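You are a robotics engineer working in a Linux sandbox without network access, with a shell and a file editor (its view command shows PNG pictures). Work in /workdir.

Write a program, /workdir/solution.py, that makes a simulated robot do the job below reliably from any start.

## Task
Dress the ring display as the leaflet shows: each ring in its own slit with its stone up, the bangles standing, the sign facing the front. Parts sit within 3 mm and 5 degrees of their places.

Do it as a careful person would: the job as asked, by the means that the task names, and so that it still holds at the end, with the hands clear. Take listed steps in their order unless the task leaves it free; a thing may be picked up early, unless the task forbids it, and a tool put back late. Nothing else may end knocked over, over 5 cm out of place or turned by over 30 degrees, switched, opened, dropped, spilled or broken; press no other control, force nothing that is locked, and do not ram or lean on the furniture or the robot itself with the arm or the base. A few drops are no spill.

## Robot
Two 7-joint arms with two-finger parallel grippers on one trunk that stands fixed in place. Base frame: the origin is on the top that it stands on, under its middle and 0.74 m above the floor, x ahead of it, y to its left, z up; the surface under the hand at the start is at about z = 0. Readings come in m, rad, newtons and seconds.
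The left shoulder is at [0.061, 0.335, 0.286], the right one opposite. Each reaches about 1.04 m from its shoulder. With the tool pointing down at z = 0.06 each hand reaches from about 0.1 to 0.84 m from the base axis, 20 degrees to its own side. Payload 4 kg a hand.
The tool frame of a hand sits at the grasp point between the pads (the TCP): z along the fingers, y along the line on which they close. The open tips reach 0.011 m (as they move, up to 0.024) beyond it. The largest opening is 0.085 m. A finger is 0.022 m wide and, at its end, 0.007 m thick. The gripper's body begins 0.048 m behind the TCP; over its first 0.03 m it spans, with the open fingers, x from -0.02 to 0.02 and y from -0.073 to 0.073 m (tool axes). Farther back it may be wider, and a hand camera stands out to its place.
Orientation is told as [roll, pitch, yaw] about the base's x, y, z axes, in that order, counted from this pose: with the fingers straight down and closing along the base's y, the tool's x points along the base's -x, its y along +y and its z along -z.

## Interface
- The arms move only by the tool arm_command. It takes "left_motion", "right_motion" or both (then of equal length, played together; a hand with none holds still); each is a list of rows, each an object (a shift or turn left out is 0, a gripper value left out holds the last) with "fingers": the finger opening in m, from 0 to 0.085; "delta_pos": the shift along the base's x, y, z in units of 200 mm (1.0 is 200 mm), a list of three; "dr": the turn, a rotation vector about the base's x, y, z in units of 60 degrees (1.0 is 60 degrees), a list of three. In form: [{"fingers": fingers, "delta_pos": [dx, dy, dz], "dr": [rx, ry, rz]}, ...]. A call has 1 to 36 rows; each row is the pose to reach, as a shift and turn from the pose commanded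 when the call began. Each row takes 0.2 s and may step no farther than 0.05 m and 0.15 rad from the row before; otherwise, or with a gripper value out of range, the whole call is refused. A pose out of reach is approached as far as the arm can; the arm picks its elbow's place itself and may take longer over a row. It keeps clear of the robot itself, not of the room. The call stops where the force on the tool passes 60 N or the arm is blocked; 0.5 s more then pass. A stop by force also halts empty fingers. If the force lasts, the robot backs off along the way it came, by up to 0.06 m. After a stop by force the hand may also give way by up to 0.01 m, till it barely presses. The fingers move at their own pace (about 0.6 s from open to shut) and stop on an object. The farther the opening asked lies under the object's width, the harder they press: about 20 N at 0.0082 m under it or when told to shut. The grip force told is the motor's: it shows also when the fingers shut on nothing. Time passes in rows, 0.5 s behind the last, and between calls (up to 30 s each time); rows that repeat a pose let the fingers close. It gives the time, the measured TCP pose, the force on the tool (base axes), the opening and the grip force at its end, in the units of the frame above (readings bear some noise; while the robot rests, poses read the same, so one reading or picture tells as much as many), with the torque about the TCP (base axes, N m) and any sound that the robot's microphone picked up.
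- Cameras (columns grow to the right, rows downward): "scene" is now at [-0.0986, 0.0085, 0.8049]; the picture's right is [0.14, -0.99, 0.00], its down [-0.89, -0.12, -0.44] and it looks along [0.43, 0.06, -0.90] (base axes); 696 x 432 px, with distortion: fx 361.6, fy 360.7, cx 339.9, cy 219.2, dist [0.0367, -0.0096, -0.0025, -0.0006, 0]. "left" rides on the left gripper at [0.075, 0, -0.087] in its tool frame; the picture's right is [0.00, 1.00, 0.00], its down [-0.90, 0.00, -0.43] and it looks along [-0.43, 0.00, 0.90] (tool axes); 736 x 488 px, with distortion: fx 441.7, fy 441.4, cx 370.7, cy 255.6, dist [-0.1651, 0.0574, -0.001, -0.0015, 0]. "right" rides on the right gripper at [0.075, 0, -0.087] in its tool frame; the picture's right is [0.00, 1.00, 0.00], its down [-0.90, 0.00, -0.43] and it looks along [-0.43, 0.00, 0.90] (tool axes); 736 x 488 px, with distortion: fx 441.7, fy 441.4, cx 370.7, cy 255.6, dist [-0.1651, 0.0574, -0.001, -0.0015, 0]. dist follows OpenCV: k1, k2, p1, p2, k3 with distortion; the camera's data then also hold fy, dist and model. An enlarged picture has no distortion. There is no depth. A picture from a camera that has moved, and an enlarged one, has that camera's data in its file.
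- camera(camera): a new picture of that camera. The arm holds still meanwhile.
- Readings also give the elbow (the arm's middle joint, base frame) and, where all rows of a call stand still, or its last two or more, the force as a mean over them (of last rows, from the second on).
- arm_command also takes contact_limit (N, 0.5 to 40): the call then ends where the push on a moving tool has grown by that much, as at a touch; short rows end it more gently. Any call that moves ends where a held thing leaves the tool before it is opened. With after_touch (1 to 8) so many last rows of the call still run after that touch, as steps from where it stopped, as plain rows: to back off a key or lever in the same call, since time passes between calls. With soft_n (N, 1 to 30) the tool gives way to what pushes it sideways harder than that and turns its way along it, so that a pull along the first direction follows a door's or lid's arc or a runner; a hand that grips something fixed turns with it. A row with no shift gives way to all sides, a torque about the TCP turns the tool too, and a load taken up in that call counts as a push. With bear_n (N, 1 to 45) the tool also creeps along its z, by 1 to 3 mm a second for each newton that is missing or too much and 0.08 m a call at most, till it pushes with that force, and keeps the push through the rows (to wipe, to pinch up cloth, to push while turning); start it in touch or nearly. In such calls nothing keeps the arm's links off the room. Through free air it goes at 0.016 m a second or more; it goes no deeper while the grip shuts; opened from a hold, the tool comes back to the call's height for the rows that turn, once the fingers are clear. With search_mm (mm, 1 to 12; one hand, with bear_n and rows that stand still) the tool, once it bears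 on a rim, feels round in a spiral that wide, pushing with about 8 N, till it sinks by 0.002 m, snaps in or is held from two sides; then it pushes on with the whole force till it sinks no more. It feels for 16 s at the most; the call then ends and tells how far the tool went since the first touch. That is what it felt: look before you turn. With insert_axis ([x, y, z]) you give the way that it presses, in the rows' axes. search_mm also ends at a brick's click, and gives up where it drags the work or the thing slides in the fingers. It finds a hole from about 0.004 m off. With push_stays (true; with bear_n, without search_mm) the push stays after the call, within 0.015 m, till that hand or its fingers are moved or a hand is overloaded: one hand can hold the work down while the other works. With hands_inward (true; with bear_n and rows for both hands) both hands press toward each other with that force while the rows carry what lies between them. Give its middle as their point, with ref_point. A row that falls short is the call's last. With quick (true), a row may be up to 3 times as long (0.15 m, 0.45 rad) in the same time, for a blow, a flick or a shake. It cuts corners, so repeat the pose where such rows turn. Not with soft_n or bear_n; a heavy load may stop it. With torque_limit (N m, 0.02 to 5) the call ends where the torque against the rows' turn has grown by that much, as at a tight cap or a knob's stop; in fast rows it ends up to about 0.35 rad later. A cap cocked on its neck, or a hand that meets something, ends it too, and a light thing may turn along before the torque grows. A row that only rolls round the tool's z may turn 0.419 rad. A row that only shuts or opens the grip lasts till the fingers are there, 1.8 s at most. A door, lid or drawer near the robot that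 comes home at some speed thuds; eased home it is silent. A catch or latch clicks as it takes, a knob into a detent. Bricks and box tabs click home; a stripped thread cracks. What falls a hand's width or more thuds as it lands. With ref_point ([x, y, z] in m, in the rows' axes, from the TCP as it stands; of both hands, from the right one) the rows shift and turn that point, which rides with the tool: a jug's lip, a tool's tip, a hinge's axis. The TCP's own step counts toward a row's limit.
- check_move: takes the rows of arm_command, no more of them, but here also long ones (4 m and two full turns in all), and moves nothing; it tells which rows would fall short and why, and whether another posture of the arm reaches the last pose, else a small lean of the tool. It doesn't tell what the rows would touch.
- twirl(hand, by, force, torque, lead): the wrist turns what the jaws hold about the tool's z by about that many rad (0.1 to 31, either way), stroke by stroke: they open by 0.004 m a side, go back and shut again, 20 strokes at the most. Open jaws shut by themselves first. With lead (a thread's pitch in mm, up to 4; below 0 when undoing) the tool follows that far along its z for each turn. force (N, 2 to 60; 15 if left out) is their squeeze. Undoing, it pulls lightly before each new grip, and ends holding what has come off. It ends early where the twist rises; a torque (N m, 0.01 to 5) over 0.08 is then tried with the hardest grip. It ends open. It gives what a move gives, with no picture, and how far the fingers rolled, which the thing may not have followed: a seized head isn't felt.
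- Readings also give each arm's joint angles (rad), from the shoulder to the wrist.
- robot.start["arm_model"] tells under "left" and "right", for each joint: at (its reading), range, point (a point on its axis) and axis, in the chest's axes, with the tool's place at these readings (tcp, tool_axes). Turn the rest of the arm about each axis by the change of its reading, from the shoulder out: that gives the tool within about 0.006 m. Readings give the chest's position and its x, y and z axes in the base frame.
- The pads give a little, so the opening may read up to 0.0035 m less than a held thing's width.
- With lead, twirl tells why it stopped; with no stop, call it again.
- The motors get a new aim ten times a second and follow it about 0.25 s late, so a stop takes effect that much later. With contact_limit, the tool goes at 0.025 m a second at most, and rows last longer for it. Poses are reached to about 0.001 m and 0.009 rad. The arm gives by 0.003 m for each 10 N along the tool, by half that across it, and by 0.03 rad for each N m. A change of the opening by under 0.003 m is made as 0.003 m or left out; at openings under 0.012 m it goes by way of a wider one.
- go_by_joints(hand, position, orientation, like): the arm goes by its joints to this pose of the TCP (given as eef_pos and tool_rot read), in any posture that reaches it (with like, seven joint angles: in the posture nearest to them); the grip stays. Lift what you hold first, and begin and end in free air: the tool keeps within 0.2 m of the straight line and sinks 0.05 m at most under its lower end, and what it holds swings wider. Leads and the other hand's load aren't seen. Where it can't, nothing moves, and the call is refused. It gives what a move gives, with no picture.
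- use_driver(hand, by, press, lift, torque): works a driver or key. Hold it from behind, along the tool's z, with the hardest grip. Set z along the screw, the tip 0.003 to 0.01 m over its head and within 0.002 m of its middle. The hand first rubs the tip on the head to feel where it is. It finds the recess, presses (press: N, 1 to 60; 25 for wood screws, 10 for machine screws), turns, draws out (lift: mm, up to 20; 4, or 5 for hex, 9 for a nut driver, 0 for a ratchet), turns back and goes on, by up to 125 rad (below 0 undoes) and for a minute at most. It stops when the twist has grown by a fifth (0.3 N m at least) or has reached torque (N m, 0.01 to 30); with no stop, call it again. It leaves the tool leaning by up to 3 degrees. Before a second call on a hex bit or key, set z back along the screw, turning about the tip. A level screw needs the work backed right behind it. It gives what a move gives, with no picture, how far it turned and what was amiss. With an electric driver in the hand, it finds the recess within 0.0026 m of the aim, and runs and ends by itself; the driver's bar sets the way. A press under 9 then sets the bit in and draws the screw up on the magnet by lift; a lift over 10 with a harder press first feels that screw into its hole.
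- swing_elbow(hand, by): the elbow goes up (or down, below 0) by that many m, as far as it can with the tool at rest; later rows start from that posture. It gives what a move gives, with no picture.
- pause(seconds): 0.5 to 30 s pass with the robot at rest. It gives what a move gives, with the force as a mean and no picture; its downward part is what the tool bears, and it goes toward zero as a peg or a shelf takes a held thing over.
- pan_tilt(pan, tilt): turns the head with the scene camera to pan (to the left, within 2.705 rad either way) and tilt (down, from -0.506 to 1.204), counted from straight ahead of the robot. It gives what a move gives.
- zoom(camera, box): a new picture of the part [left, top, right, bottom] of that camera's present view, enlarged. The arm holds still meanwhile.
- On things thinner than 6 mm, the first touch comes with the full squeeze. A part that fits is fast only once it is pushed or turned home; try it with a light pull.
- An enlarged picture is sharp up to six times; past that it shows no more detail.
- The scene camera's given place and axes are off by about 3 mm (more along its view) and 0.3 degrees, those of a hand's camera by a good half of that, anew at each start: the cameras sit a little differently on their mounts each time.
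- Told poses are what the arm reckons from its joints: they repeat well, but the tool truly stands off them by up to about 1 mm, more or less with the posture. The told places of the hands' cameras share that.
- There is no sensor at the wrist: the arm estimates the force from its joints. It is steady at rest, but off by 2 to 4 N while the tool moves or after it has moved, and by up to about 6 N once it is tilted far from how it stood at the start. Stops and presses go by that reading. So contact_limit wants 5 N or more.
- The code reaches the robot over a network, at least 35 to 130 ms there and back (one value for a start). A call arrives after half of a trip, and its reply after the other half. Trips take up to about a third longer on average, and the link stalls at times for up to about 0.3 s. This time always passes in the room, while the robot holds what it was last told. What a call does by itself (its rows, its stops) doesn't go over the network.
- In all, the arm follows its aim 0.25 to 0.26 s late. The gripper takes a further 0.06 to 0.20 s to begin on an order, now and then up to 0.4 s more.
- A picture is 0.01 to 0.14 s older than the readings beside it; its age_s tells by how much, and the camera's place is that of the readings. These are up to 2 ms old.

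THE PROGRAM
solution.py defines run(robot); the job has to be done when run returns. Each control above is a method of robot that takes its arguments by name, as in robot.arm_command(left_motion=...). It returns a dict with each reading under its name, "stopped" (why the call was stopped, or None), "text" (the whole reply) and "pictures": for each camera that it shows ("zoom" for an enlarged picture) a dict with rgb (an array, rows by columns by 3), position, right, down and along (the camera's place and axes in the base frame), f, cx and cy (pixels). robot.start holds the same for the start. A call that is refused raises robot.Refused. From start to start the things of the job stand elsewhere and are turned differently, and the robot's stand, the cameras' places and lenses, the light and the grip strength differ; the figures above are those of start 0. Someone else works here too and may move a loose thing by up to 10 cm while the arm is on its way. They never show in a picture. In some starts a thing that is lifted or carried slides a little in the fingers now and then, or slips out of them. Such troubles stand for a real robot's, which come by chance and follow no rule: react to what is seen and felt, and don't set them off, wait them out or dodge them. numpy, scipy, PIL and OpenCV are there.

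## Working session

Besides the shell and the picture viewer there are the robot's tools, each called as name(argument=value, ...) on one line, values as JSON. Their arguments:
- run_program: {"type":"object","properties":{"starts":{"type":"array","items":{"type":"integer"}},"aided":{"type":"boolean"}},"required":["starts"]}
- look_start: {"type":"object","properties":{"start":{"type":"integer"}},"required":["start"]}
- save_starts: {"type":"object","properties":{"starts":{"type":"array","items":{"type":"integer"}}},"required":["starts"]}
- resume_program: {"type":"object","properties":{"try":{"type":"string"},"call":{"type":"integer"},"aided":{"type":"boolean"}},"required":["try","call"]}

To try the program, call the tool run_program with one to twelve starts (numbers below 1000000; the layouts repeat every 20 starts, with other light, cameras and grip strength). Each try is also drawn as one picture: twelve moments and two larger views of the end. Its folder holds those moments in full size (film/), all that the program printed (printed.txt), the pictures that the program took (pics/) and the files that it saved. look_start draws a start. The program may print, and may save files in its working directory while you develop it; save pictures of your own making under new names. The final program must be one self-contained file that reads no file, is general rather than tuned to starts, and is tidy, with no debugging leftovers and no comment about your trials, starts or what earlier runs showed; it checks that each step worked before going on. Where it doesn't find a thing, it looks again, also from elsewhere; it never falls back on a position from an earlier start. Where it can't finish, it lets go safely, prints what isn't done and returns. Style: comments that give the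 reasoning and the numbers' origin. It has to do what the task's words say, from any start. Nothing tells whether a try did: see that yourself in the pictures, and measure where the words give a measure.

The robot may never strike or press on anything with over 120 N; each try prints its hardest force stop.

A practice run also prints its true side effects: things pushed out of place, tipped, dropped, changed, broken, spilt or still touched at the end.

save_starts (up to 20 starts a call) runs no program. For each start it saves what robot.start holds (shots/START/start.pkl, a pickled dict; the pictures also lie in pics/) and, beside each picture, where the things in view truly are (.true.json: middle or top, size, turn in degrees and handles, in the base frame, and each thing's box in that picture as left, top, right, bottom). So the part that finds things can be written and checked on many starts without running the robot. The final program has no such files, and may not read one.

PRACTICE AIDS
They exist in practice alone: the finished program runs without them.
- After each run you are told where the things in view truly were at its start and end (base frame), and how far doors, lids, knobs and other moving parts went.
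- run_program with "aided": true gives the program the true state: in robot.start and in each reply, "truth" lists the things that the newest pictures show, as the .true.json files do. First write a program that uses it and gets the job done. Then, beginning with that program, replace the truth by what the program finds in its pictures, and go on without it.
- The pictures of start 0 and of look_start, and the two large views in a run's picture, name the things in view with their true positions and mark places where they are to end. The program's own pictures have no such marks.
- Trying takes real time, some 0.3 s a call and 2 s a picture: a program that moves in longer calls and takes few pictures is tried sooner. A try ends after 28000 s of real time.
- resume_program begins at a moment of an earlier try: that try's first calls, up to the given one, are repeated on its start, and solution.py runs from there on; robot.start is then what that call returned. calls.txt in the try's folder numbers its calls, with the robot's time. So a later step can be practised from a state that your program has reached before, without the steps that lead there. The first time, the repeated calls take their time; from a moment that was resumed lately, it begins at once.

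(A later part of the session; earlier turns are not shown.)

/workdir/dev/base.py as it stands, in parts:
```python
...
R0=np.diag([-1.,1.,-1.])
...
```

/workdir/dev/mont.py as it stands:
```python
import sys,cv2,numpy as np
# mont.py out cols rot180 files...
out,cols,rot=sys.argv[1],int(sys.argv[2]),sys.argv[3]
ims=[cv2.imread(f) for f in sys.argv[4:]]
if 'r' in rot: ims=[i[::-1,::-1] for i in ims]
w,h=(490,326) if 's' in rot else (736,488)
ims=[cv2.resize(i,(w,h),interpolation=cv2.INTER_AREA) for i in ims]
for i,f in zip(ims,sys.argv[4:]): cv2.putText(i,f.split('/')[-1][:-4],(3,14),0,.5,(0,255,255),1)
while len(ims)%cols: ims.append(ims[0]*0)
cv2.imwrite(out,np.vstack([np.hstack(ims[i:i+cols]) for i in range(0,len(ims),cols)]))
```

```bash
cd /workdir; R=runs/004_start0; ls $R $R/pics | grep -v json | tr '\n' ' '; tail -32 $R/calls.txt | tr '\n' ';'; python3 -c "
import pickle,numpy as np
np.set_printoptions(precision=3,suppress=True)
for i,p in enumerate(pickle.load(open('$R/log.pkl','rb'))): print(i,p['tag'],p['tcp'],p['gap'],p['q'],p['R'][:,0])
"; python3 dev/mont.py v/a.png 2 n $(ls $R/pics/*scene.png | tail -4)
```

```text
runs/004_start0: calls.txt film film.png log.pkl pics printed.txt solution.py  runs/004_start0/pics: 000_left.png 000_right.png 000_scene.png 002_scene.png 004_scene.png 006_scene.png 008_scene.png 016_left.png 018_left.png 020_left.png 023_left.png 025_left.png 027_left.png 030_left.png 032_left.png 036_left.png 039_left.png 041_left.png 044_left.png 046_left.png 048_left.png 051_left.png 053_left.png 055_left.png 058_left.png 060_left.png 062_left.png 063_zoom.png 067_left.png 069_left.png 071_left.png 074_left.png 076_left.png 078_left.png 082_left.png 085_left.png 087_left.png 089_left.png 092_left.png 094_left.png 53 59.9 s arm_command;54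 60.0 s camera;55 60.1 s zoom;56 61.8 s arm_command;57 64.8 s arm_command;58 64.9 s camera;59 67.9 s arm_command;60 68.0 s camera;61 69.4 s arm_command;62 69.5 s camera;63 72.5 s arm_command;64 72.6 s camera;65 75.7 s arm_command;66 75.7 s camera;67 77.4 s arm_command;68 77.5 s camera;69 78.5 s arm_command;70 81.9 s arm_command;71 82.0 s camera;72 84.0 s arm_command;73 84.1 s camera;74 85.3 s arm_command;75 85.4 s camera;76 88.4 s arm_command;77 88.5 s camera;78 89.9 s arm_command;79 90.0 s camera;80 93.1 s arm_command;81 93.2 s camera;82 93.3 s check_move;83 93.4 s check_move;84 93.5 s check_move;0 deck [ 0.284 -0.     0.15 ] 0.0853 [0.602, 0.466, -0.508, 1.888, 0.29, 0.862, 1.885] [-1.    -0.002  0.002]
1 deck [0.278 0.014 0.15 ] 0.0853 [0.721, 0.407, -0.321, 1.939, 0.169, 0.824, 1.223] [-0.706 -0.708  0.002]
2 deck [0.265 0.02  0.15 ] 0.0853 [0.895, 0.363, -0.112, 1.986, 0.052, 0.796, 0.536] [ 0. -1.  0.]
3 deck [0.25  0.014 0.15 ] 0.0853 [1.072, 0.351, 0.061, 2.002, -0.03, 0.791, -0.213] [ 0.71  -0.704  0.002]
4 deck [ 0.245 -0.     0.15 ] 0.0853 [1.271, 0.375, 0.276, 1.974, -0.133, 0.813, -0.925] [1.    0.004 0.002]
5 deck [ 0.251 -0.015  0.15 ] 0.0853 [1.401, 0.415, 0.457, 1.934, -0.239, 0.843, -1.609] [0.703 0.711 0.002]
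6 deck [0.25 0.03 0.09] 0.0853 [1.148, 0.456, 0.195, 2.121, -0.159, 0.579, -0.841] [ 1.     0.002 -0.002]
7 deck [ 0.25 -0.06  0.09] 0.0853 [1.251, 0.581, 0.195, 1.857, -0.161, 0.723, -0.965] [ 1.     0.    -0.002]
8 deck [0.26 0.03 0.11] 0.0853 [0.478, 0.524, -0.688, 2.058, 0.499, 0.728, 1.66] [-1.     0.002  0.   ]
9 finger [ 0.235 -0.     0.07 ] 0.0853 [0.654, 0.62, -0.599, 2.058, 0.586, 0.635, 1.491] [-1.     0.002 -0.002]
10 finger [ 0.235 -0.     0.07 ] 0.0652 [0.654, 0.62, -0.599, 2.058, 0.586, 0.635, 1.491] [-1.     0.002 -0.002]
11 finger [ 0.235 -0.     0.07 ] 0.0452 [0.654, 0.62, -0.599, 2.058, 0.586, 0.635, 1.491] [-1.     0.002 -0.002]
12 finger [ 0.235 -0.     0.07 ] 0.0304 [0.654, 0.62, -0.599, 2.058, 0.586, 0.635, 1.491] [-1.     0.002 -0.002]
13 finger [ 0.235 -0.     0.07 ] 0.0204 [0.654, 0.62, -0.599, 2.058, 0.586, 0.635, 1.491] [-1.     0.002 -0.002]
14 finger [ 0.235 -0.     0.07 ] 0.0104 [0.654, 0.62, -0.599, 2.058, 0.586, 0.635, 1.491] [-1.     0.002 -0.002]
15 finger [ 0.235 -0.     0.07 ] 0.0 [0.654, 0.62, -0.599, 2.058, 0.586, 0.635, 1.491] [-1.     0.002 -0.002]
16 deck [ 0.34  -0.06   0.131] 0.0848 [0.527, 0.698, -0.677, 1.637, 0.503, 0.986, 1.763] [-1.    -0.005  0.   ]
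17 rings [ 0.25  -0.217  0.13 ] 0.0848 [0.935, 0.881, -0.627, 1.236, 0.517, 1.182, 1.555] [-1.    -0.007 -0.004]
18 rings [ 0.249 -0.217  0.071] 0.0848 [0.942, 0.953, -0.595, 1.299, 0.557, 1.052, 1.522] [-1.    -0.005 -0.003]
19 rings [ 0.209 -0.185  0.06 ] 0.0848 [1.487, 0.876, -0.216, 1.597, 0.965, 0.998, 0.827] [-0.826 -0.002 -0.563]
20 rings [ 0.209 -0.185  0.06 ] 0.0848 [1.487, 0.876, -0.216, 1.597, 0.965, 0.998, 0.827] [-0.826 -0.002 -0.563]
21 rings [ 0.239 -0.2    0.08 ] 0.0848 [1.145, 0.826, -0.178, 1.381, 0.159, 0.953, 0.208] [ 0.005 -1.    -0.003]
22 rings [ 0.219 -0.217  0.11 ] 0.0848 [1.398, 0.796, 0.216, 1.323, -0.182, 1.04, -1.157] [ 1.     0.004 -0.004]
23 bangles [ 0.34  -0.25   0.139] 0.0848 [1.197, 0.948, 0.209, 0.895, -0.18, 1.316, -1.028] [ 1.    -0.    -0.003]
24 bangles [ 0.35 -0.23  0.14] 0.0848 [1.049, 0.913, -0.106, 0.969, 0.089, 1.267, 0.435] [-0.005 -1.    -0.002]
25 bangles [ 0.38 -0.25  0.14] 0.0848 [0.929, 1.038, -0.428, 0.763, 0.368, 1.395, 1.916] [-1.    -0.001  0.002]
26 block [ 0.379 -0.32   0.1  ] 0.0848 [1.096, 1.37, -0.386, 0.096, 0.379, 1.682, 2.004] [-1.    -0.005  0.002]
27 sign [0.389 0.041 0.12 ] 0.0848 [0.377, 0.588, -0.496, 1.805, 0.358, 0.834, 2.093] [-1.    -0.005  0.   ]
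28 pad [0.384 0.302 0.08 ] 0.0848 [-0.3, 0.494, -0.492, 2.206, 0.436, 0.534, 2.615] [-1.    -0.005 -0.   ]
29 pad [0.384 0.319 0.037] 0.0856 [-0.258, 0.595, -0.379, 2.243, 0.553, 0.393, 2.559] [-1.    -0.003  0.002]
30 pad [0.378 0.32  0.069] 0.0848 [0.017, 0.457, -0.009, 2.246, 0.003, 0.438, 1.538] [ 0.005 -1.     0.002]
31 frame [0.29  0.19  0.089] 0.0848 [0.546, 0.33, 0.002, 2.377, 0.003, 0.435, 1.021] [ 0.002 -1.    -0.002]
32 frame [0.29 0.19 0.09] 0.0848 [0.183, 0.372, -0.443, 2.361, 0.347, 0.468, 2.231] [-1.    -0.001  0.002]
```

View /workdir/v/a.png

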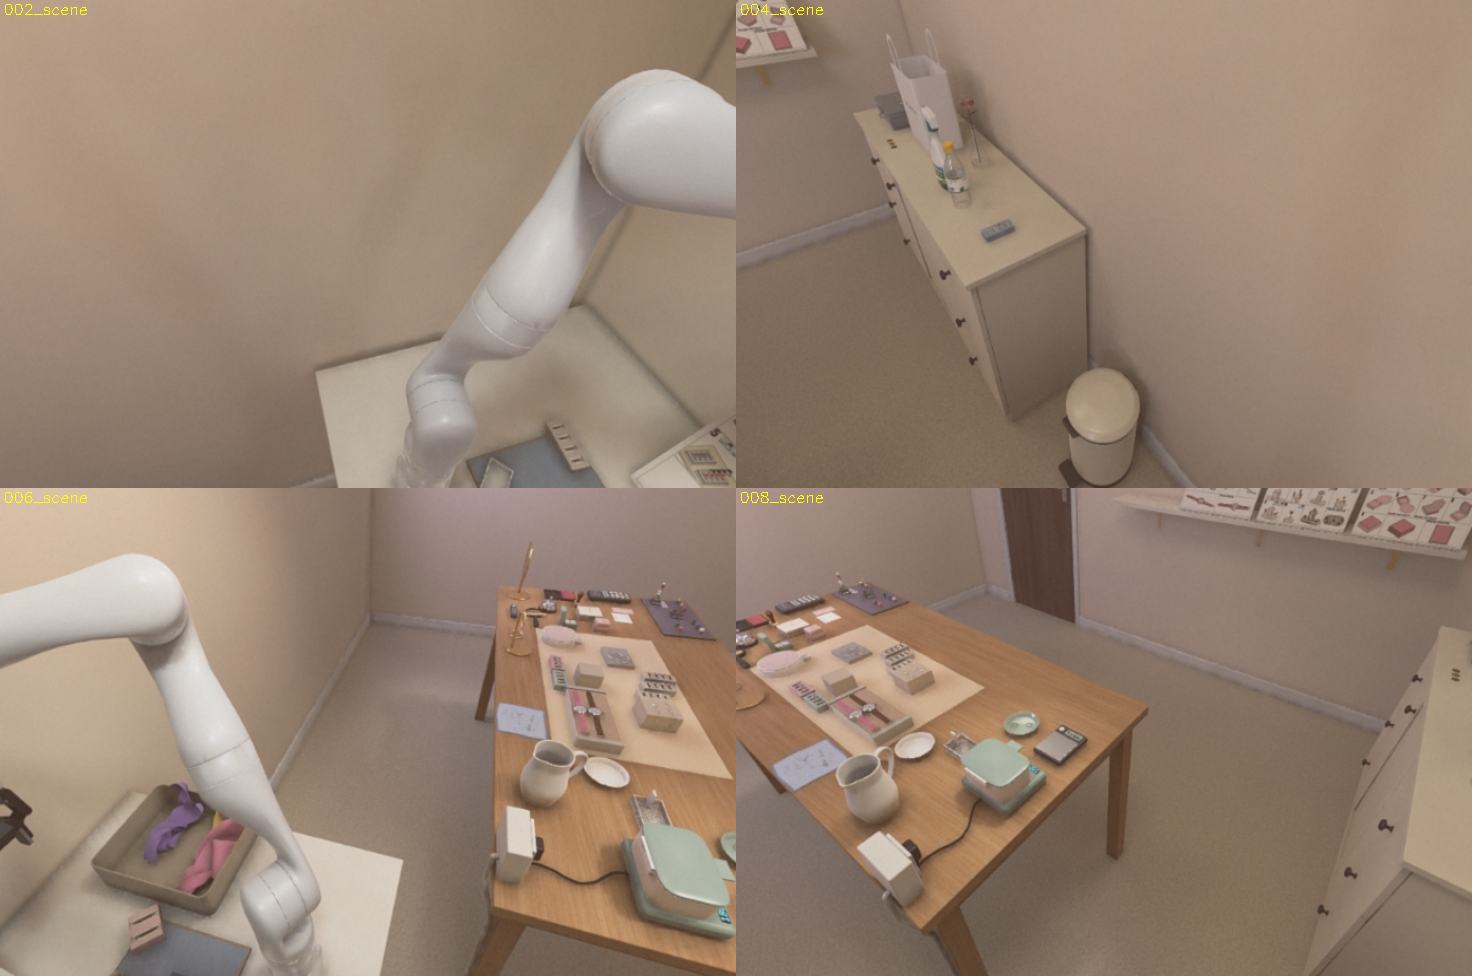

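```bash
cd /workdir; P=runs/004_start0/pics; python3 dev/mont.py v/a.png 2 n $P/062_left.png $P/063_zoom.png $P/067_left.png $P/074_left.png $P/085_left.png $P/089_left.png;  python3 dev/mont.py v/b.png 3 s $P/0{39,44,48,53,55,30,78,82,94}_left.png
```

```text
(no output)
```

View /workdir/v/a.png

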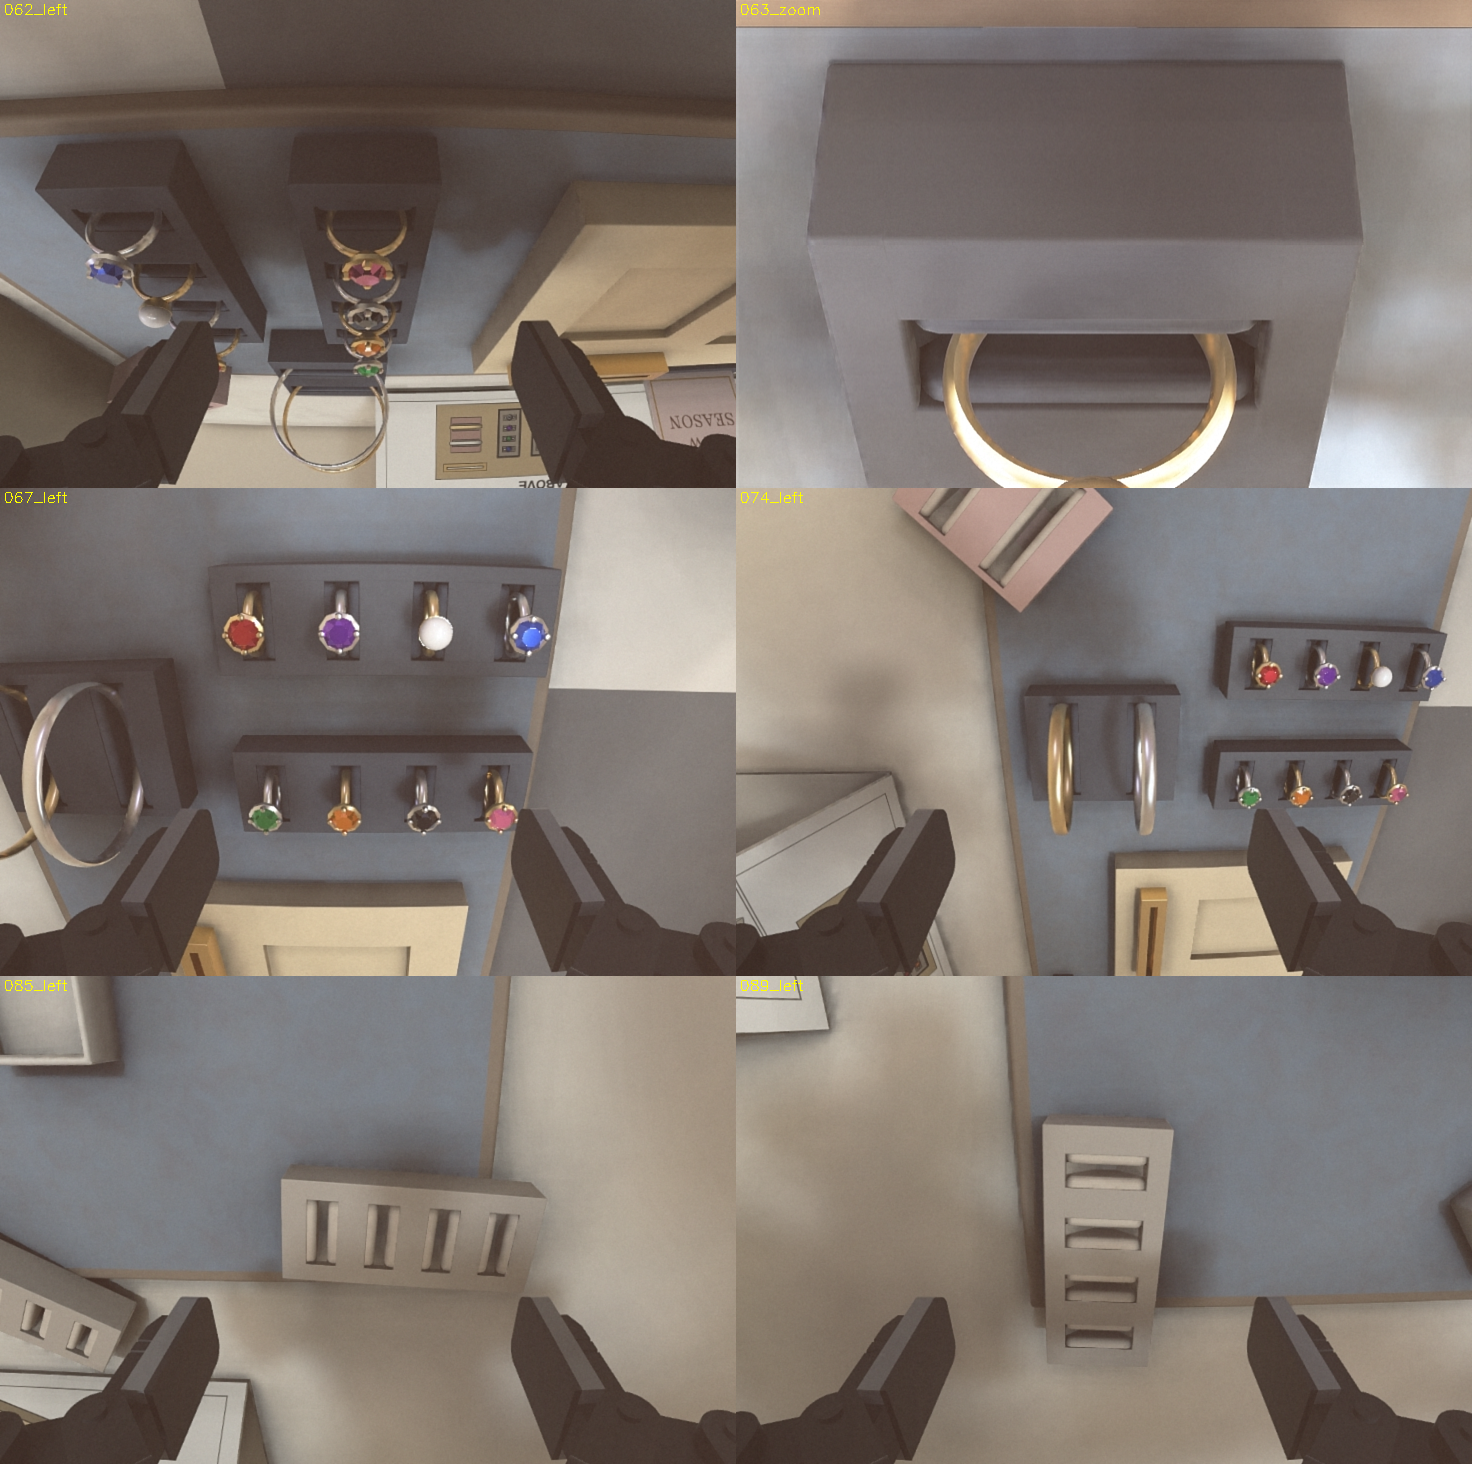

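View /workdir/v/b.png

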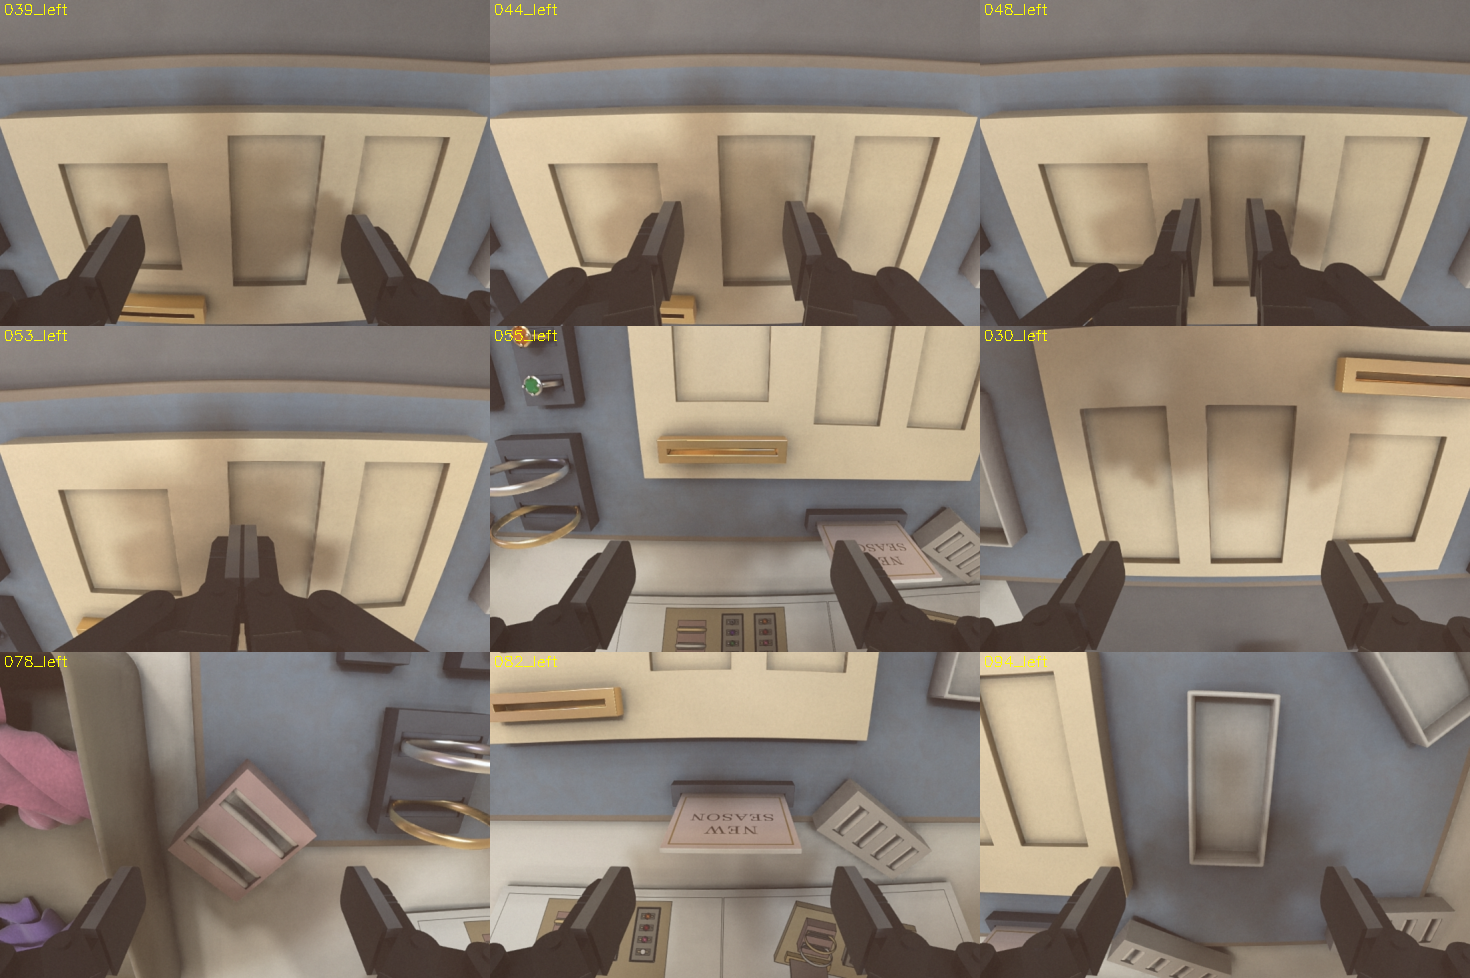

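```bash
cd /workdir; cat > dev/geo.py <<'EOF'
import numpy as np, cv2, pickle
from scipy.spatial.transform import Rotation as Rot
from scipy.optimize import least_squares
np.set_printoptions(precision=4,suppress=True,linewidth=170)
class V:
    def __init__(s,p):
        s.p=p; s.rgb=p['rgb']; s.img=cv2.GaussianBlur(np.log(p['rgb'].astype(np.float32)+20),(0,0),.7)
        A=np.array([p['right'],p['down'],p['along']]).T; u,_,v=np.linalg.svd(A); s.R0=u@v; s.t0=np.array(p['position'],float)
        s.R,s.t=s.R0,s.t0
        s.f=np.array([p['f'],p.get('fy',p['f'])]); s.c=np.array([p['cx'],p['cy']]); s.d=p.get('dist',np.zeros(5))
    def corr(s,c,w=np.zeros(6)):
        s.R=Rot.from_rotvec(w[3:]).as_matrix()@s.R0@Rot.from_rotvec(c[3:]).as_matrix(); s.t=s.t0+s.R0@c[:3]+w[:3]
    def proj(s,P):
        q=(P-s.t)@s.R; x=q[...,0]/q[...,2]; y=q[...,1]/q[...,2]; r=np.minimum(x*x+y*y,1.6); k1,k2,p1,p2,k3=s.d
        a=1+r*(k1+r*(k2+r*k3))
        return np.stack([x*a+2*p1*x*y+p2*(r+2*x*x),y*a+p1*(r+2*y*y)+2*p2*x*y],-1)*s.f+s.c
    def ray(s,uv):
        K=np.array([[s.f[0],0,s.c[0]],[0,s.f[1],s.c[1]],[0,0,1]])
        n=cv2.undistortPoints(np.array(uv,float).reshape(-1,1,2),K,np.array(s.d,float)).reshape(-1,2)
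        return np.c_[n,np.ones(len(n))]@s.R.T
    def onz(s,uv,z):
        d=s.ray(uv); return s.t+d*((z-s.t[2])/d[:,2])[:,None]
def rect(cx,cy,hx,hy,z):
    c=np.array([[cx-hx,cy-hy,z],[cx+hx,cy-hy,z],[cx+hx,cy+hy,z],[cx-hx,cy+hy,z]]); return [(c[i],c[(i+1)%4]) for i in range(4)]
def samples(segs,n):
    S=np.array(segs); t=(np.arange(n)+.5)/n*.86+.07
    P=S[:,None,0]+(S[:,None,1]-S[:,None,0])*t[None,:,None]; T=S[:,1]-S[:,0]; T/=np.linalg.norm(T,axis=1)[:,None]
    return P.reshape(-1,3),np.repeat(T,n,0)
def search(v,P,T,rng,mask=None,thr=.02):
    u=v.proj(P); t=v.proj(P+T*1e-4)-u; t/=np.linalg.norm(t,axis=1)[:,None]+1e-12; n=np.c_[-t[:,1],t[:,0]]
    o=np.arange(-rng-1,rng+1.01,.5); a=np.array([-2,-1,0,1,2.])
    g=u[:,None,None]+n[:,None,None]*o[None,:,None,None]+t[:,None,None]*a[None,None,:,None]
    g=g.astype(np.float32).reshape(len(u),-1,2)
    pr=cv2.remap(v.img,g[...,0],g[...,1],cv2.INTER_LINEAR).reshape(len(u),len(o),len(a),3).mean(2)
    d=np.linalg.norm(pr[:,2:]-pr[:,:-2],axis=2); o=o[1:-1]
    pk=(d[:,1:-1]>=d[:,2:])&(d[:,1:-1]>d[:,:-2]); sc=np.where(pk,np.sqrt(d[:,1:-1])*np.exp(-.5*(o[1:-1]/(rng*.7))**2),0)
    k=sc.argmax(1)+1; i=np.arange(len(u)); a_,b,c=d[i,k-1],d[i,k],d[i,k+1]
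    off=o[k]+.25*(a_-c)/(a_-2*b+c-1e-9)
    h,w=v.img.shape[:2]
    ok=(sc.max(1)>0)&(b>thr)&(u[:,0]>8)&(u[:,0]<w-8)&(u[:,1]>8)&(u[:,1]<h-8)&(((P-v.t)@v.R)[:,2]>.02)
    if mask is not None: ok&=mask(v,u,P)
    return u+n*off[:,None],n,ok
def fingermask(v,u,P):
    if 'dist' not in v.p: return np.ones(len(u),bool)
    if v.p['gap']<.08: return u[:,1]<285
    return ~((u[:,1]>310)&(abs(u[:,0]-366)>138)&(abs(u[:,0]-366)<215+(u[:,1]-310)*1.4))
def draw(v,P,pts=None,s=2):
    im=cv2.resize(v.rgb[...,::-1],None,fx=s,fy=s,interpolation=cv2.INTER_CUBIC)
    for u in v.proj(P):
        if abs(u).max()<3000: cv2.circle(im,tuple(int(x) for x in ((u+.5)*s-.5)*16),16,(0,255,0),-1,16,4)
    if pts is not None:
        for u in pts: cv2.circle(im,tuple(int(x) for x in ((u+.5)*s-.5)*16),12,(0,0,255),-1,16,4)
    return im
def fit(views,model,x0,setcam,prior,rngs=(10,6,4,3,2,2),n=14,mask=fingermask):
    x=np.array(x0,float)
    for rng in rngs:
        setcam(x); P,T=samples(model(x),n); obs=[search(v,P,T,rng,mask) for v in views]
        def res(x):
            setcam(x); P,T=samples(model(x),n)
            return np.concatenate([((v.proj(P[ok])-u[ok])*nn[ok]).sum(1) for v,(u,nn,ok) in zip(views,obs)]+[prior(x)])
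        r=least_squares(res,x,loss='cauchy',f_scale=rng*.2,x_scale=1e-3,max_nfev=15); x=r.x
    print('n',len(r.fun),'med',np.median(abs(r.fun)))
    setcam(x); return x,obs
EOF
cat > dev/g1.py <<'EOF'
from geo import *
L=pickle.load(open('/workdir/runs/004_start0/log.pkl','rb'))
ids=[0,1,2,3,4,5,6,7,8,9,16]; vs=[V(L[i]) for i in ids]
names='X Y yaw z hx hy  x1 y1 hx1 hy1 x2 y2 hx2 hy2 x3 y3 hx3 hy3 xs ys hxs hys zs hxo hyo'.split()
x0=[.268,0,0,.024,.075,.125, -.015,.083,.05,.0235,-.015,.016,.05,.0235,-.015,-.068,.036,.030,.053,-.068,.008,.042,.036,.002,.036]
N=len(x0); x0=x0+[0]*6+[0]*3*len(vs)
def model(x):
    S=rect(0,0,x[4],x[5],x[3])+rect(*x[6:10],x[3])+rect(*x[10:14],x[3])+rect(*x[14:18],x[3])+rect(*x[18:23])+rect(x[18],x[19],x[23],x[24],x[22])
    R=Rot.from_rotvec([0,0,x[2]]).as_matrix(); return np.array(S)@R.T+[x[0],x[1],0]
def setcam(x):
    for i,v in enumerate(vs): v.corr(x[N:N+6],np.r_[x[N+6+3*i:N+9+3*i],0,0,0])
def prior(x): return np.r_[x[N:N+3]/.002,x[N+3:N+6]/.003,x[N+6:]/.0002,(x[4]-.075)/1e-4,(x[5]-.125)/1e-4]
x,obs=fit(vs,model,x0,setcam,prior,rngs=(14,12,8,6,4,3,2,2))
for n,a in zip(names,x): print(n,round(a*1000,2),end='; ')
print('\ncam',x[N:N+6]*1000); print(x[N+6:].reshape(-1,3)*1000)
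np.save('cam4.npy',x[N:N+6])
P,T=samples(model(x),14)
cv2.imwrite('../v/a.png',np.vstack([draw(vs[i],P,obs[i][0][obs[i][2]]) for i in (1,7)]))
EOF
cd dev; time python3 g1.py
```

```text
n 2967 med 0.10631275703223199
X 266.63; Y 0.28; yaw -1.62; z 24.2; hx 75.0; hy 125.0; x1 -14.02; y1 82.92; hx1 49.91; hy1 23.44; x2 -14.03; y2 15.94; hx2 49.91; hy2 23.45; x3 -14.01; y3 -67.95; hx3 35.9; hy3 29.94; xs 52.06; ys -68.13; hxs 7.98; hys 41.91; zs 35.13; hxo 2.06; hyo 35.75; 
cam [ 1.9553 -0.2912 -0.092   0.3078 -0.71    5.3262]
[[-0.046   0.0119  0.0393]
 [-0.0411 -0.0053  0.0607]
 [-0.0405  0.0343 -0.0171]
 [ 0.032  -0.0473 -0.2523]
 [ 0.1372  0.0572 -0.0883]
 [-0.1497 -0.1043  0.0417]
 [ 0.0439  0.0391 -0.2978]
 [-0.1996 -0.016  -0.0468]
 [ 0.0185 -0.0459  0.0219]
 [ 0.0141 -0.0134 -0.0098]
 [ 0.0416  0.0397  0.2909]]
real	0m3.379s
user	0m5.709s
sys	0m0.164s
```

View /workdir/v/a.png

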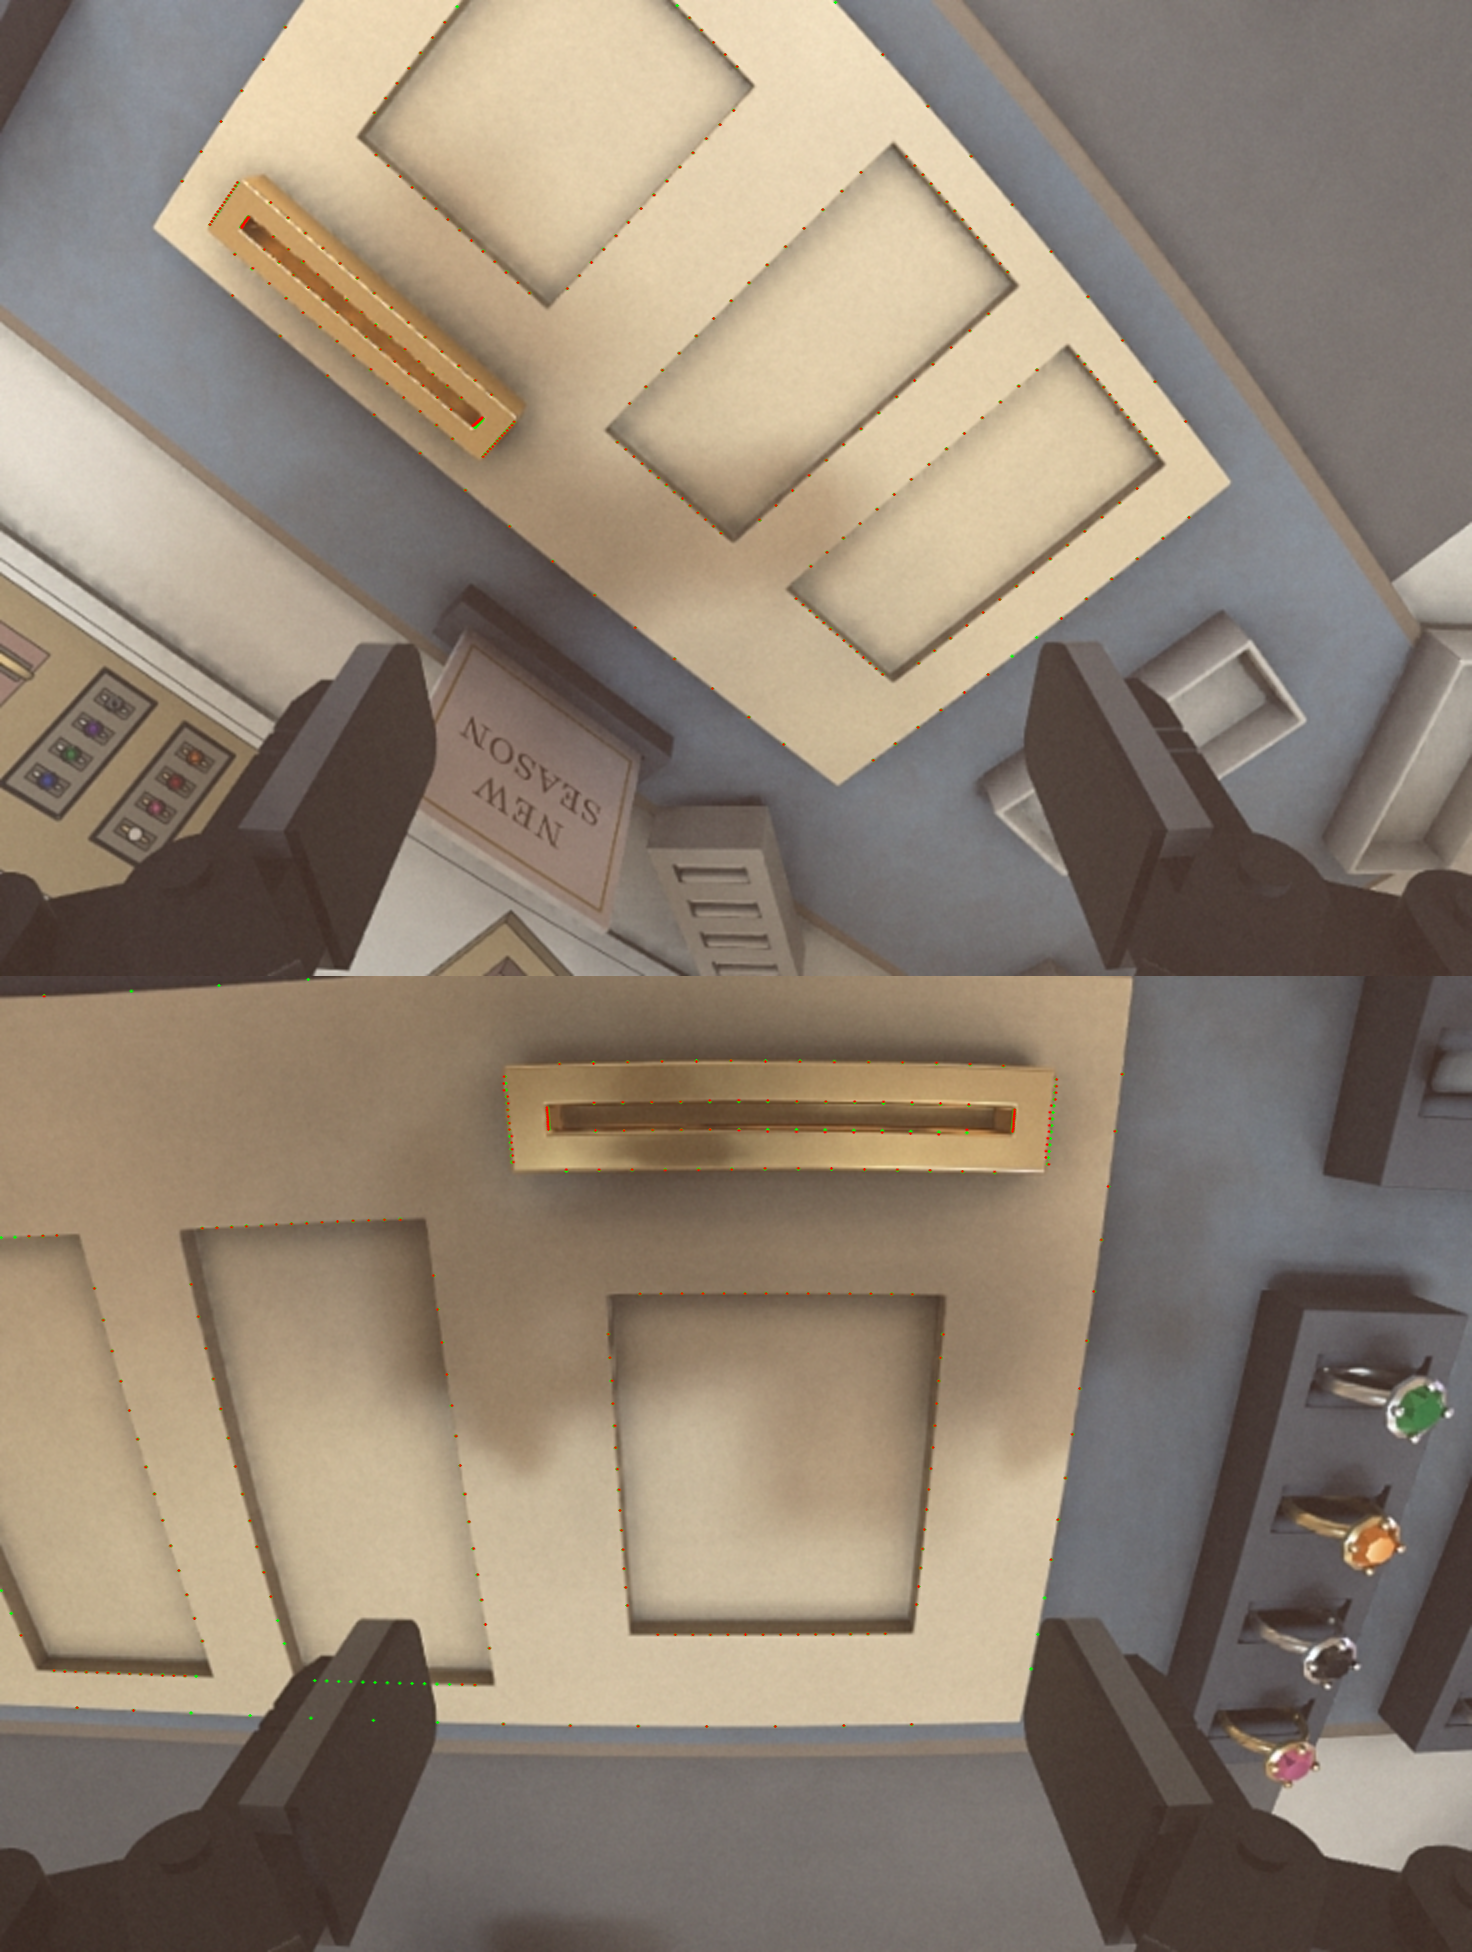

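```bash
cd /workdir; cat > dev/g2.py <<'EOF'
from geo import *
L=pickle.load(open('/workdir/runs/004_start0/log.pkl','rb')); cam=np.load('cam4.npy')
def go(name,ids,names,x0,f,rngs=(10,8,6,4,3,2,2)):
    vs=[V(L[i]) for i in ids]; N=len(x0)
    def model(x):
        R=Rot.from_rotvec([0,0,x[2]]).as_matrix(); return np.array(f(x[3:N]))@R.T+[x[0],x[1],0]
    def setcam(x):
        for i,v in enumerate(vs): v.corr(cam,np.r_[x[N+3*i:N+3+3*i],0,0,0])
    x,obs=fit(vs,model,x0+[0]*3*len(vs),setcam,lambda x:np.r_[x[N:]/.0001,(x[:N]-x0)/.01],rngs=rngs,n=8)
    print(name,'; '.join(f'{n} {a*1000:.2f}' for n,a in zip(('X Y yaw '+names).split(),x)))
    P,T=samples(model(x),8); im=draw(vs[0],P,obs[0][0][obs[0][2]],3); c=(vs[0].proj(P).mean(0)*3).astype(int)
    im=cv2.copyMakeBorder(im,400,400,400,400,0); return im[c[1]:c[1]+800,c[0]:c[0]+800][50:750,50:750]
ims=[]
ims.append(go('pad',[28,30],'z hx hy pitch sx sy',[.377,.318,np.radians(86),.0265,.046,.0195,.021,.0045,.0125],lambda x:rect(0,0,x[1],x[2],x[0])+sum([rect(k*x[3],0,x[4],x[5],x[0]) for k in (-1.5,-.5,.5,1.5)],[])))
ims.append(go('frame',[32,31],'z hx hy ix iy',[.265,.194,np.radians(-2),.0275,.049,.0225,.047,.0205],lambda x:rect(0,0,x[1],x[2],x[0])+rect(0,0,x[3],x[4],x[0]),rngs=(4,3,3,2,2)))
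ims.append(go('block',[26,25,23],'z hx hy pitch sx sy',[.389,-.321,np.radians(-44),.0345,.035,.029,.032,.007,.025],lambda x:rect(0,0,x[1],x[2],x[0])+sum([rect(k*x[3],0,x[4],x[5],x[0]) for k in (-.5,.5)],[])))
ims.append(go('rholder',[18,17,21,22,19,23],'z hx hy pitch sx sy',[.232,-.25,0,.0265,.055,.018,.028,.0045,.0125],lambda x:rect(0,0,x[1],x[2],x[0])+sum([rect(k*x[3],0,x[4],x[5],x[0]) for k in (-1.5,-.5,.5,1.5)],[])))
ims.append(go('bholder',[25,24,23,21,16],'z hx hy pitch sx sy',[.349,-.205,0,.0345,.036,.029,.038,.007,.025],lambda x:rect(0,0,x[1],x[2],x[0])+sum([rect(k*x[3],0,x[4],x[5],x[0]) for k in (-.5,.5)],[])))
v=V(L[27]); 
ims.append(go('sign',[27,16,0],'z hx hy z2 hx2 hy2 dx',[.384,.04,0,.02,.008,.042,.084,.0015,.035,.002],lambda x:rect(0,0,x[1],x[2],x[0])[3:]+rect(x[6],0,x[4],x[5],x[3])))
cv2.imwrite('../v/a.png',cv2.resize(np.vstack([np.hstack(ims[:3]),np.hstack(ims[3:])]),None,fx=.75,fy=.75,interpolation=cv2.INTER_AREA))
EOF
cd dev; time python3 g2.py
```

```text
n 311 med 0.2828429237992155
pad X 376.75; Y 319.39; yaw 1524.95; z 26.87; hx 47.01; hy 19.52; pitch 21.01; sx 3.90; sy 12.64
n 137 med 0.16488267215058314
frame X 264.59; Y 194.21; yaw -42.42; z 27.70; hx 48.87; hy 22.33; ix 46.78; iy 20.33
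n 287 med 0.11395179917721499
block X 389.13; Y -321.95; yaw -770.04; z 34.30; hx 36.18; hy 28.89; pitch 31.86; sx 5.36; sy 26.11
n 892 med 0.2399448876221327
rholder X 231.53; Y -249.72; yaw -2.17; z 24.05; hx 55.83; hy 17.91; pitch 27.96; sx 2.87; sy 12.73
n 393 med 0.33954741163629737
bholder X 348.95; Y -205.99; yaw -2.15; z 29.03; hx 39.40; hy 29.56; pitch 37.30; sx 5.14; sy 25.95
n 104 med 0.044581086177161236
sign X 382.91; Y 39.33; yaw -0.71; z 19.74; hx 9.70; hy 42.00; z2 84.92; hx2 1.43; hy2 34.64; dx 2.43
real	0m3.016s
user	0m4.820s
sys	0m0.188s
```

View /workdir/v/a.png

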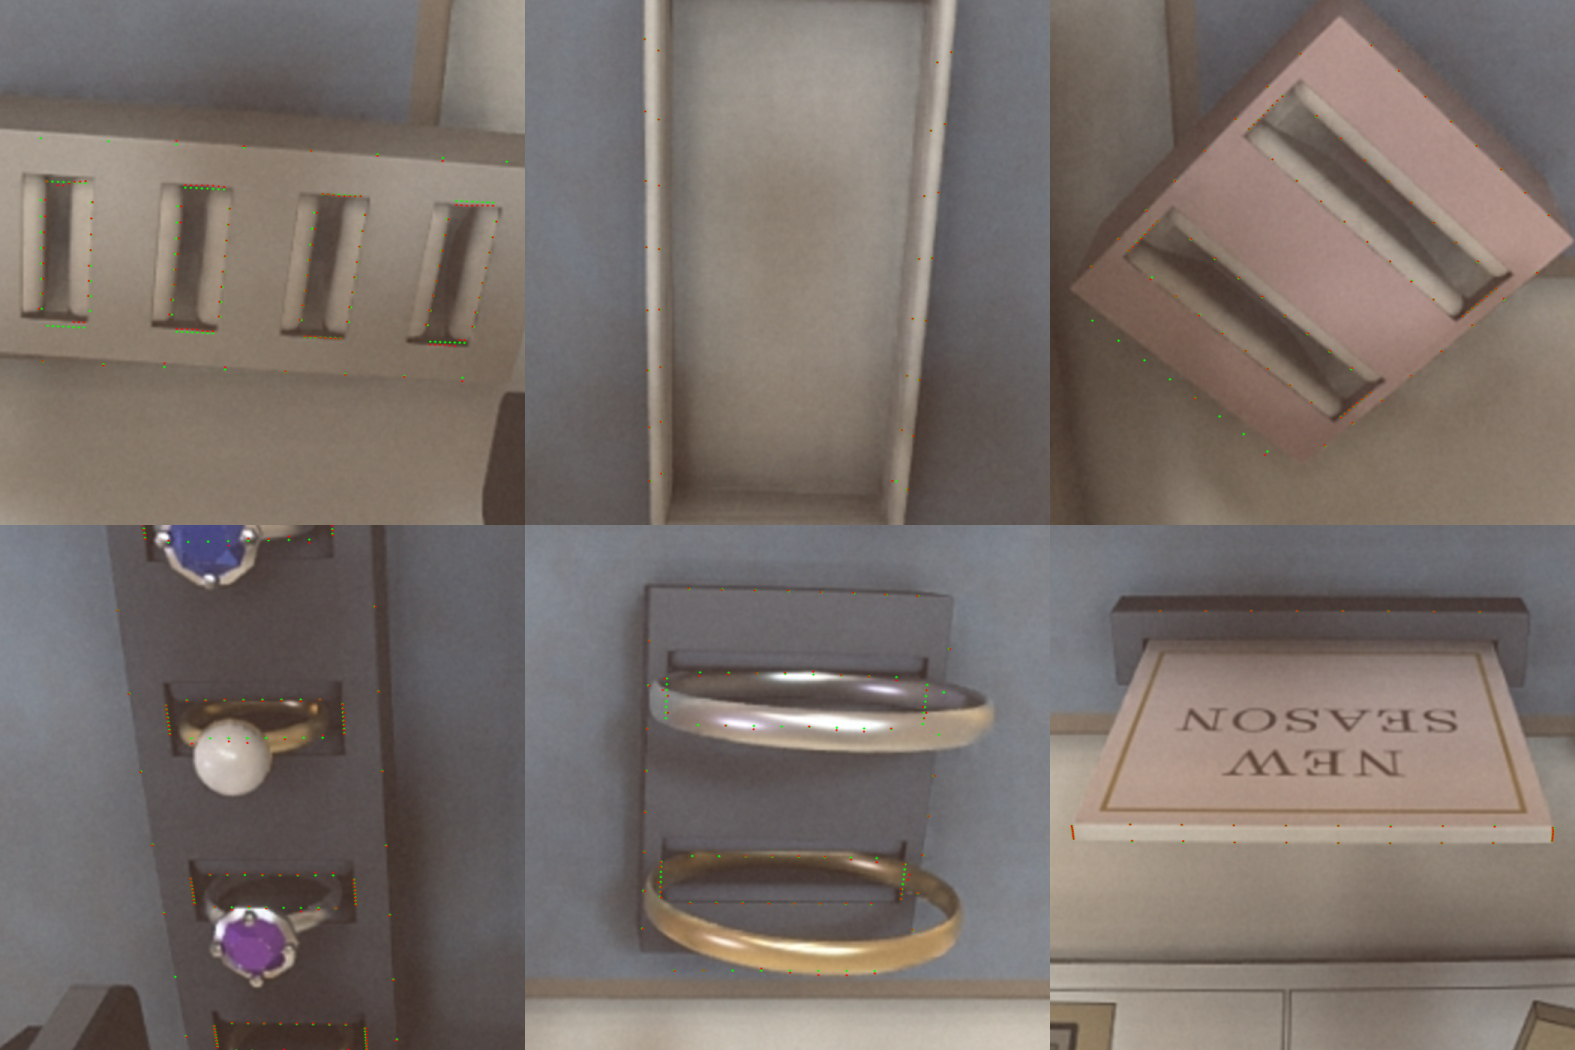

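```bash
cd /workdir; cat > dev/g3.py <<'EOF'
from geo import *
L=pickle.load(open('/workdir/runs/004_start0/log.pkl','rb')); cam=np.load('cam4.npy')
tip=lambda g:.011+np.sqrt(.0575**2-(g/2-.0057)**2)-.044
ims=[]
for i in range(9,16):
    v=V(L[i]); v.corr(cam); p=L[i]; g=p['gap']
    def model(x):
        S=[]
        for s in (-1,1):
            yi=s*(g/2+x[0])+x[5]; yo=s*(g/2+x[1])+x[5]; zt=tip(g)+x[2]; zb=zt-.0375+x[3]; hx=.011; o=np.array([x[4],0,0])
            S+=[([hx,yi,zb],[hx,yi,zt-.003]),([hx,yo,zb+.012],[hx,yo,zt-.003]),([hx-.001,yi+s*.001,zt],[hx-.001,yo-s*.001,zt]),([hx-.003,yi,zt],[-hx+.003,yi,zt]),([-hx,yi,zt-.003],[-hx,yi,zb+.005])]
        return (np.array(S)+o)@p['R'].T+p['tcp']
    x,obs=fit([v],model,[0,.0066,0,0,0,0],lambda x:None,lambda x:x/.01,rngs=(8,5,3,2,2),mask=None)
    print(g,round(tip(g),4),x*1000)
    if i in (9,11,13): P,T=samples(model(x),14); ims.append(draw(v,P,obs[0][0][obs[0][2]],3)[860:1460,300:1900])
cv2.imwrite('../v/a.png',cv2.resize(np.vstack(ims),None,fx=.8,fy=.8))
EOF
cd dev; time python3 g3.py
```

```text
n 119 med 0.1415091245990134
0.0853 0.0111 [ 3.136  11.3586  7.5493  0.0031 -4.8891  0.198 ]
n 124 med 0.14738058398205572
0.0652 0.0178 [ 2.4309 10.3911  7.817   0.0106 -4.7633  0.3433]
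n 146 med 0.1456752719048351
0.0452 0.022 [ 0.4636  7.2694  0.4062 -0.      0.0453  0.4714]
n 144 med 0.16788210029432496
0.0304 0.0237 [ 0.3355  7.2042  1.4568 -0.0056 -0.4748  0.4599]
n 146 med 0.13583535990527912
0.0204 0.0243 [ 0.3053  7.247   2.4708  0.0263 -1.1309  0.4511]
n 143 med 0.15151644174583212
0.0104 0.0245 [ 0.316   7.4552  6.047  -0.0052 -3.2043  0.4068]
n 128 med 0.2274317266903848
0.0 0.0242 [   -0.0027   154.3158  2424.8977    -0.0117 -1442.5074   -60.6463]
real	0m0.642s
user	0m0.771s
sys	0m0.079s
```

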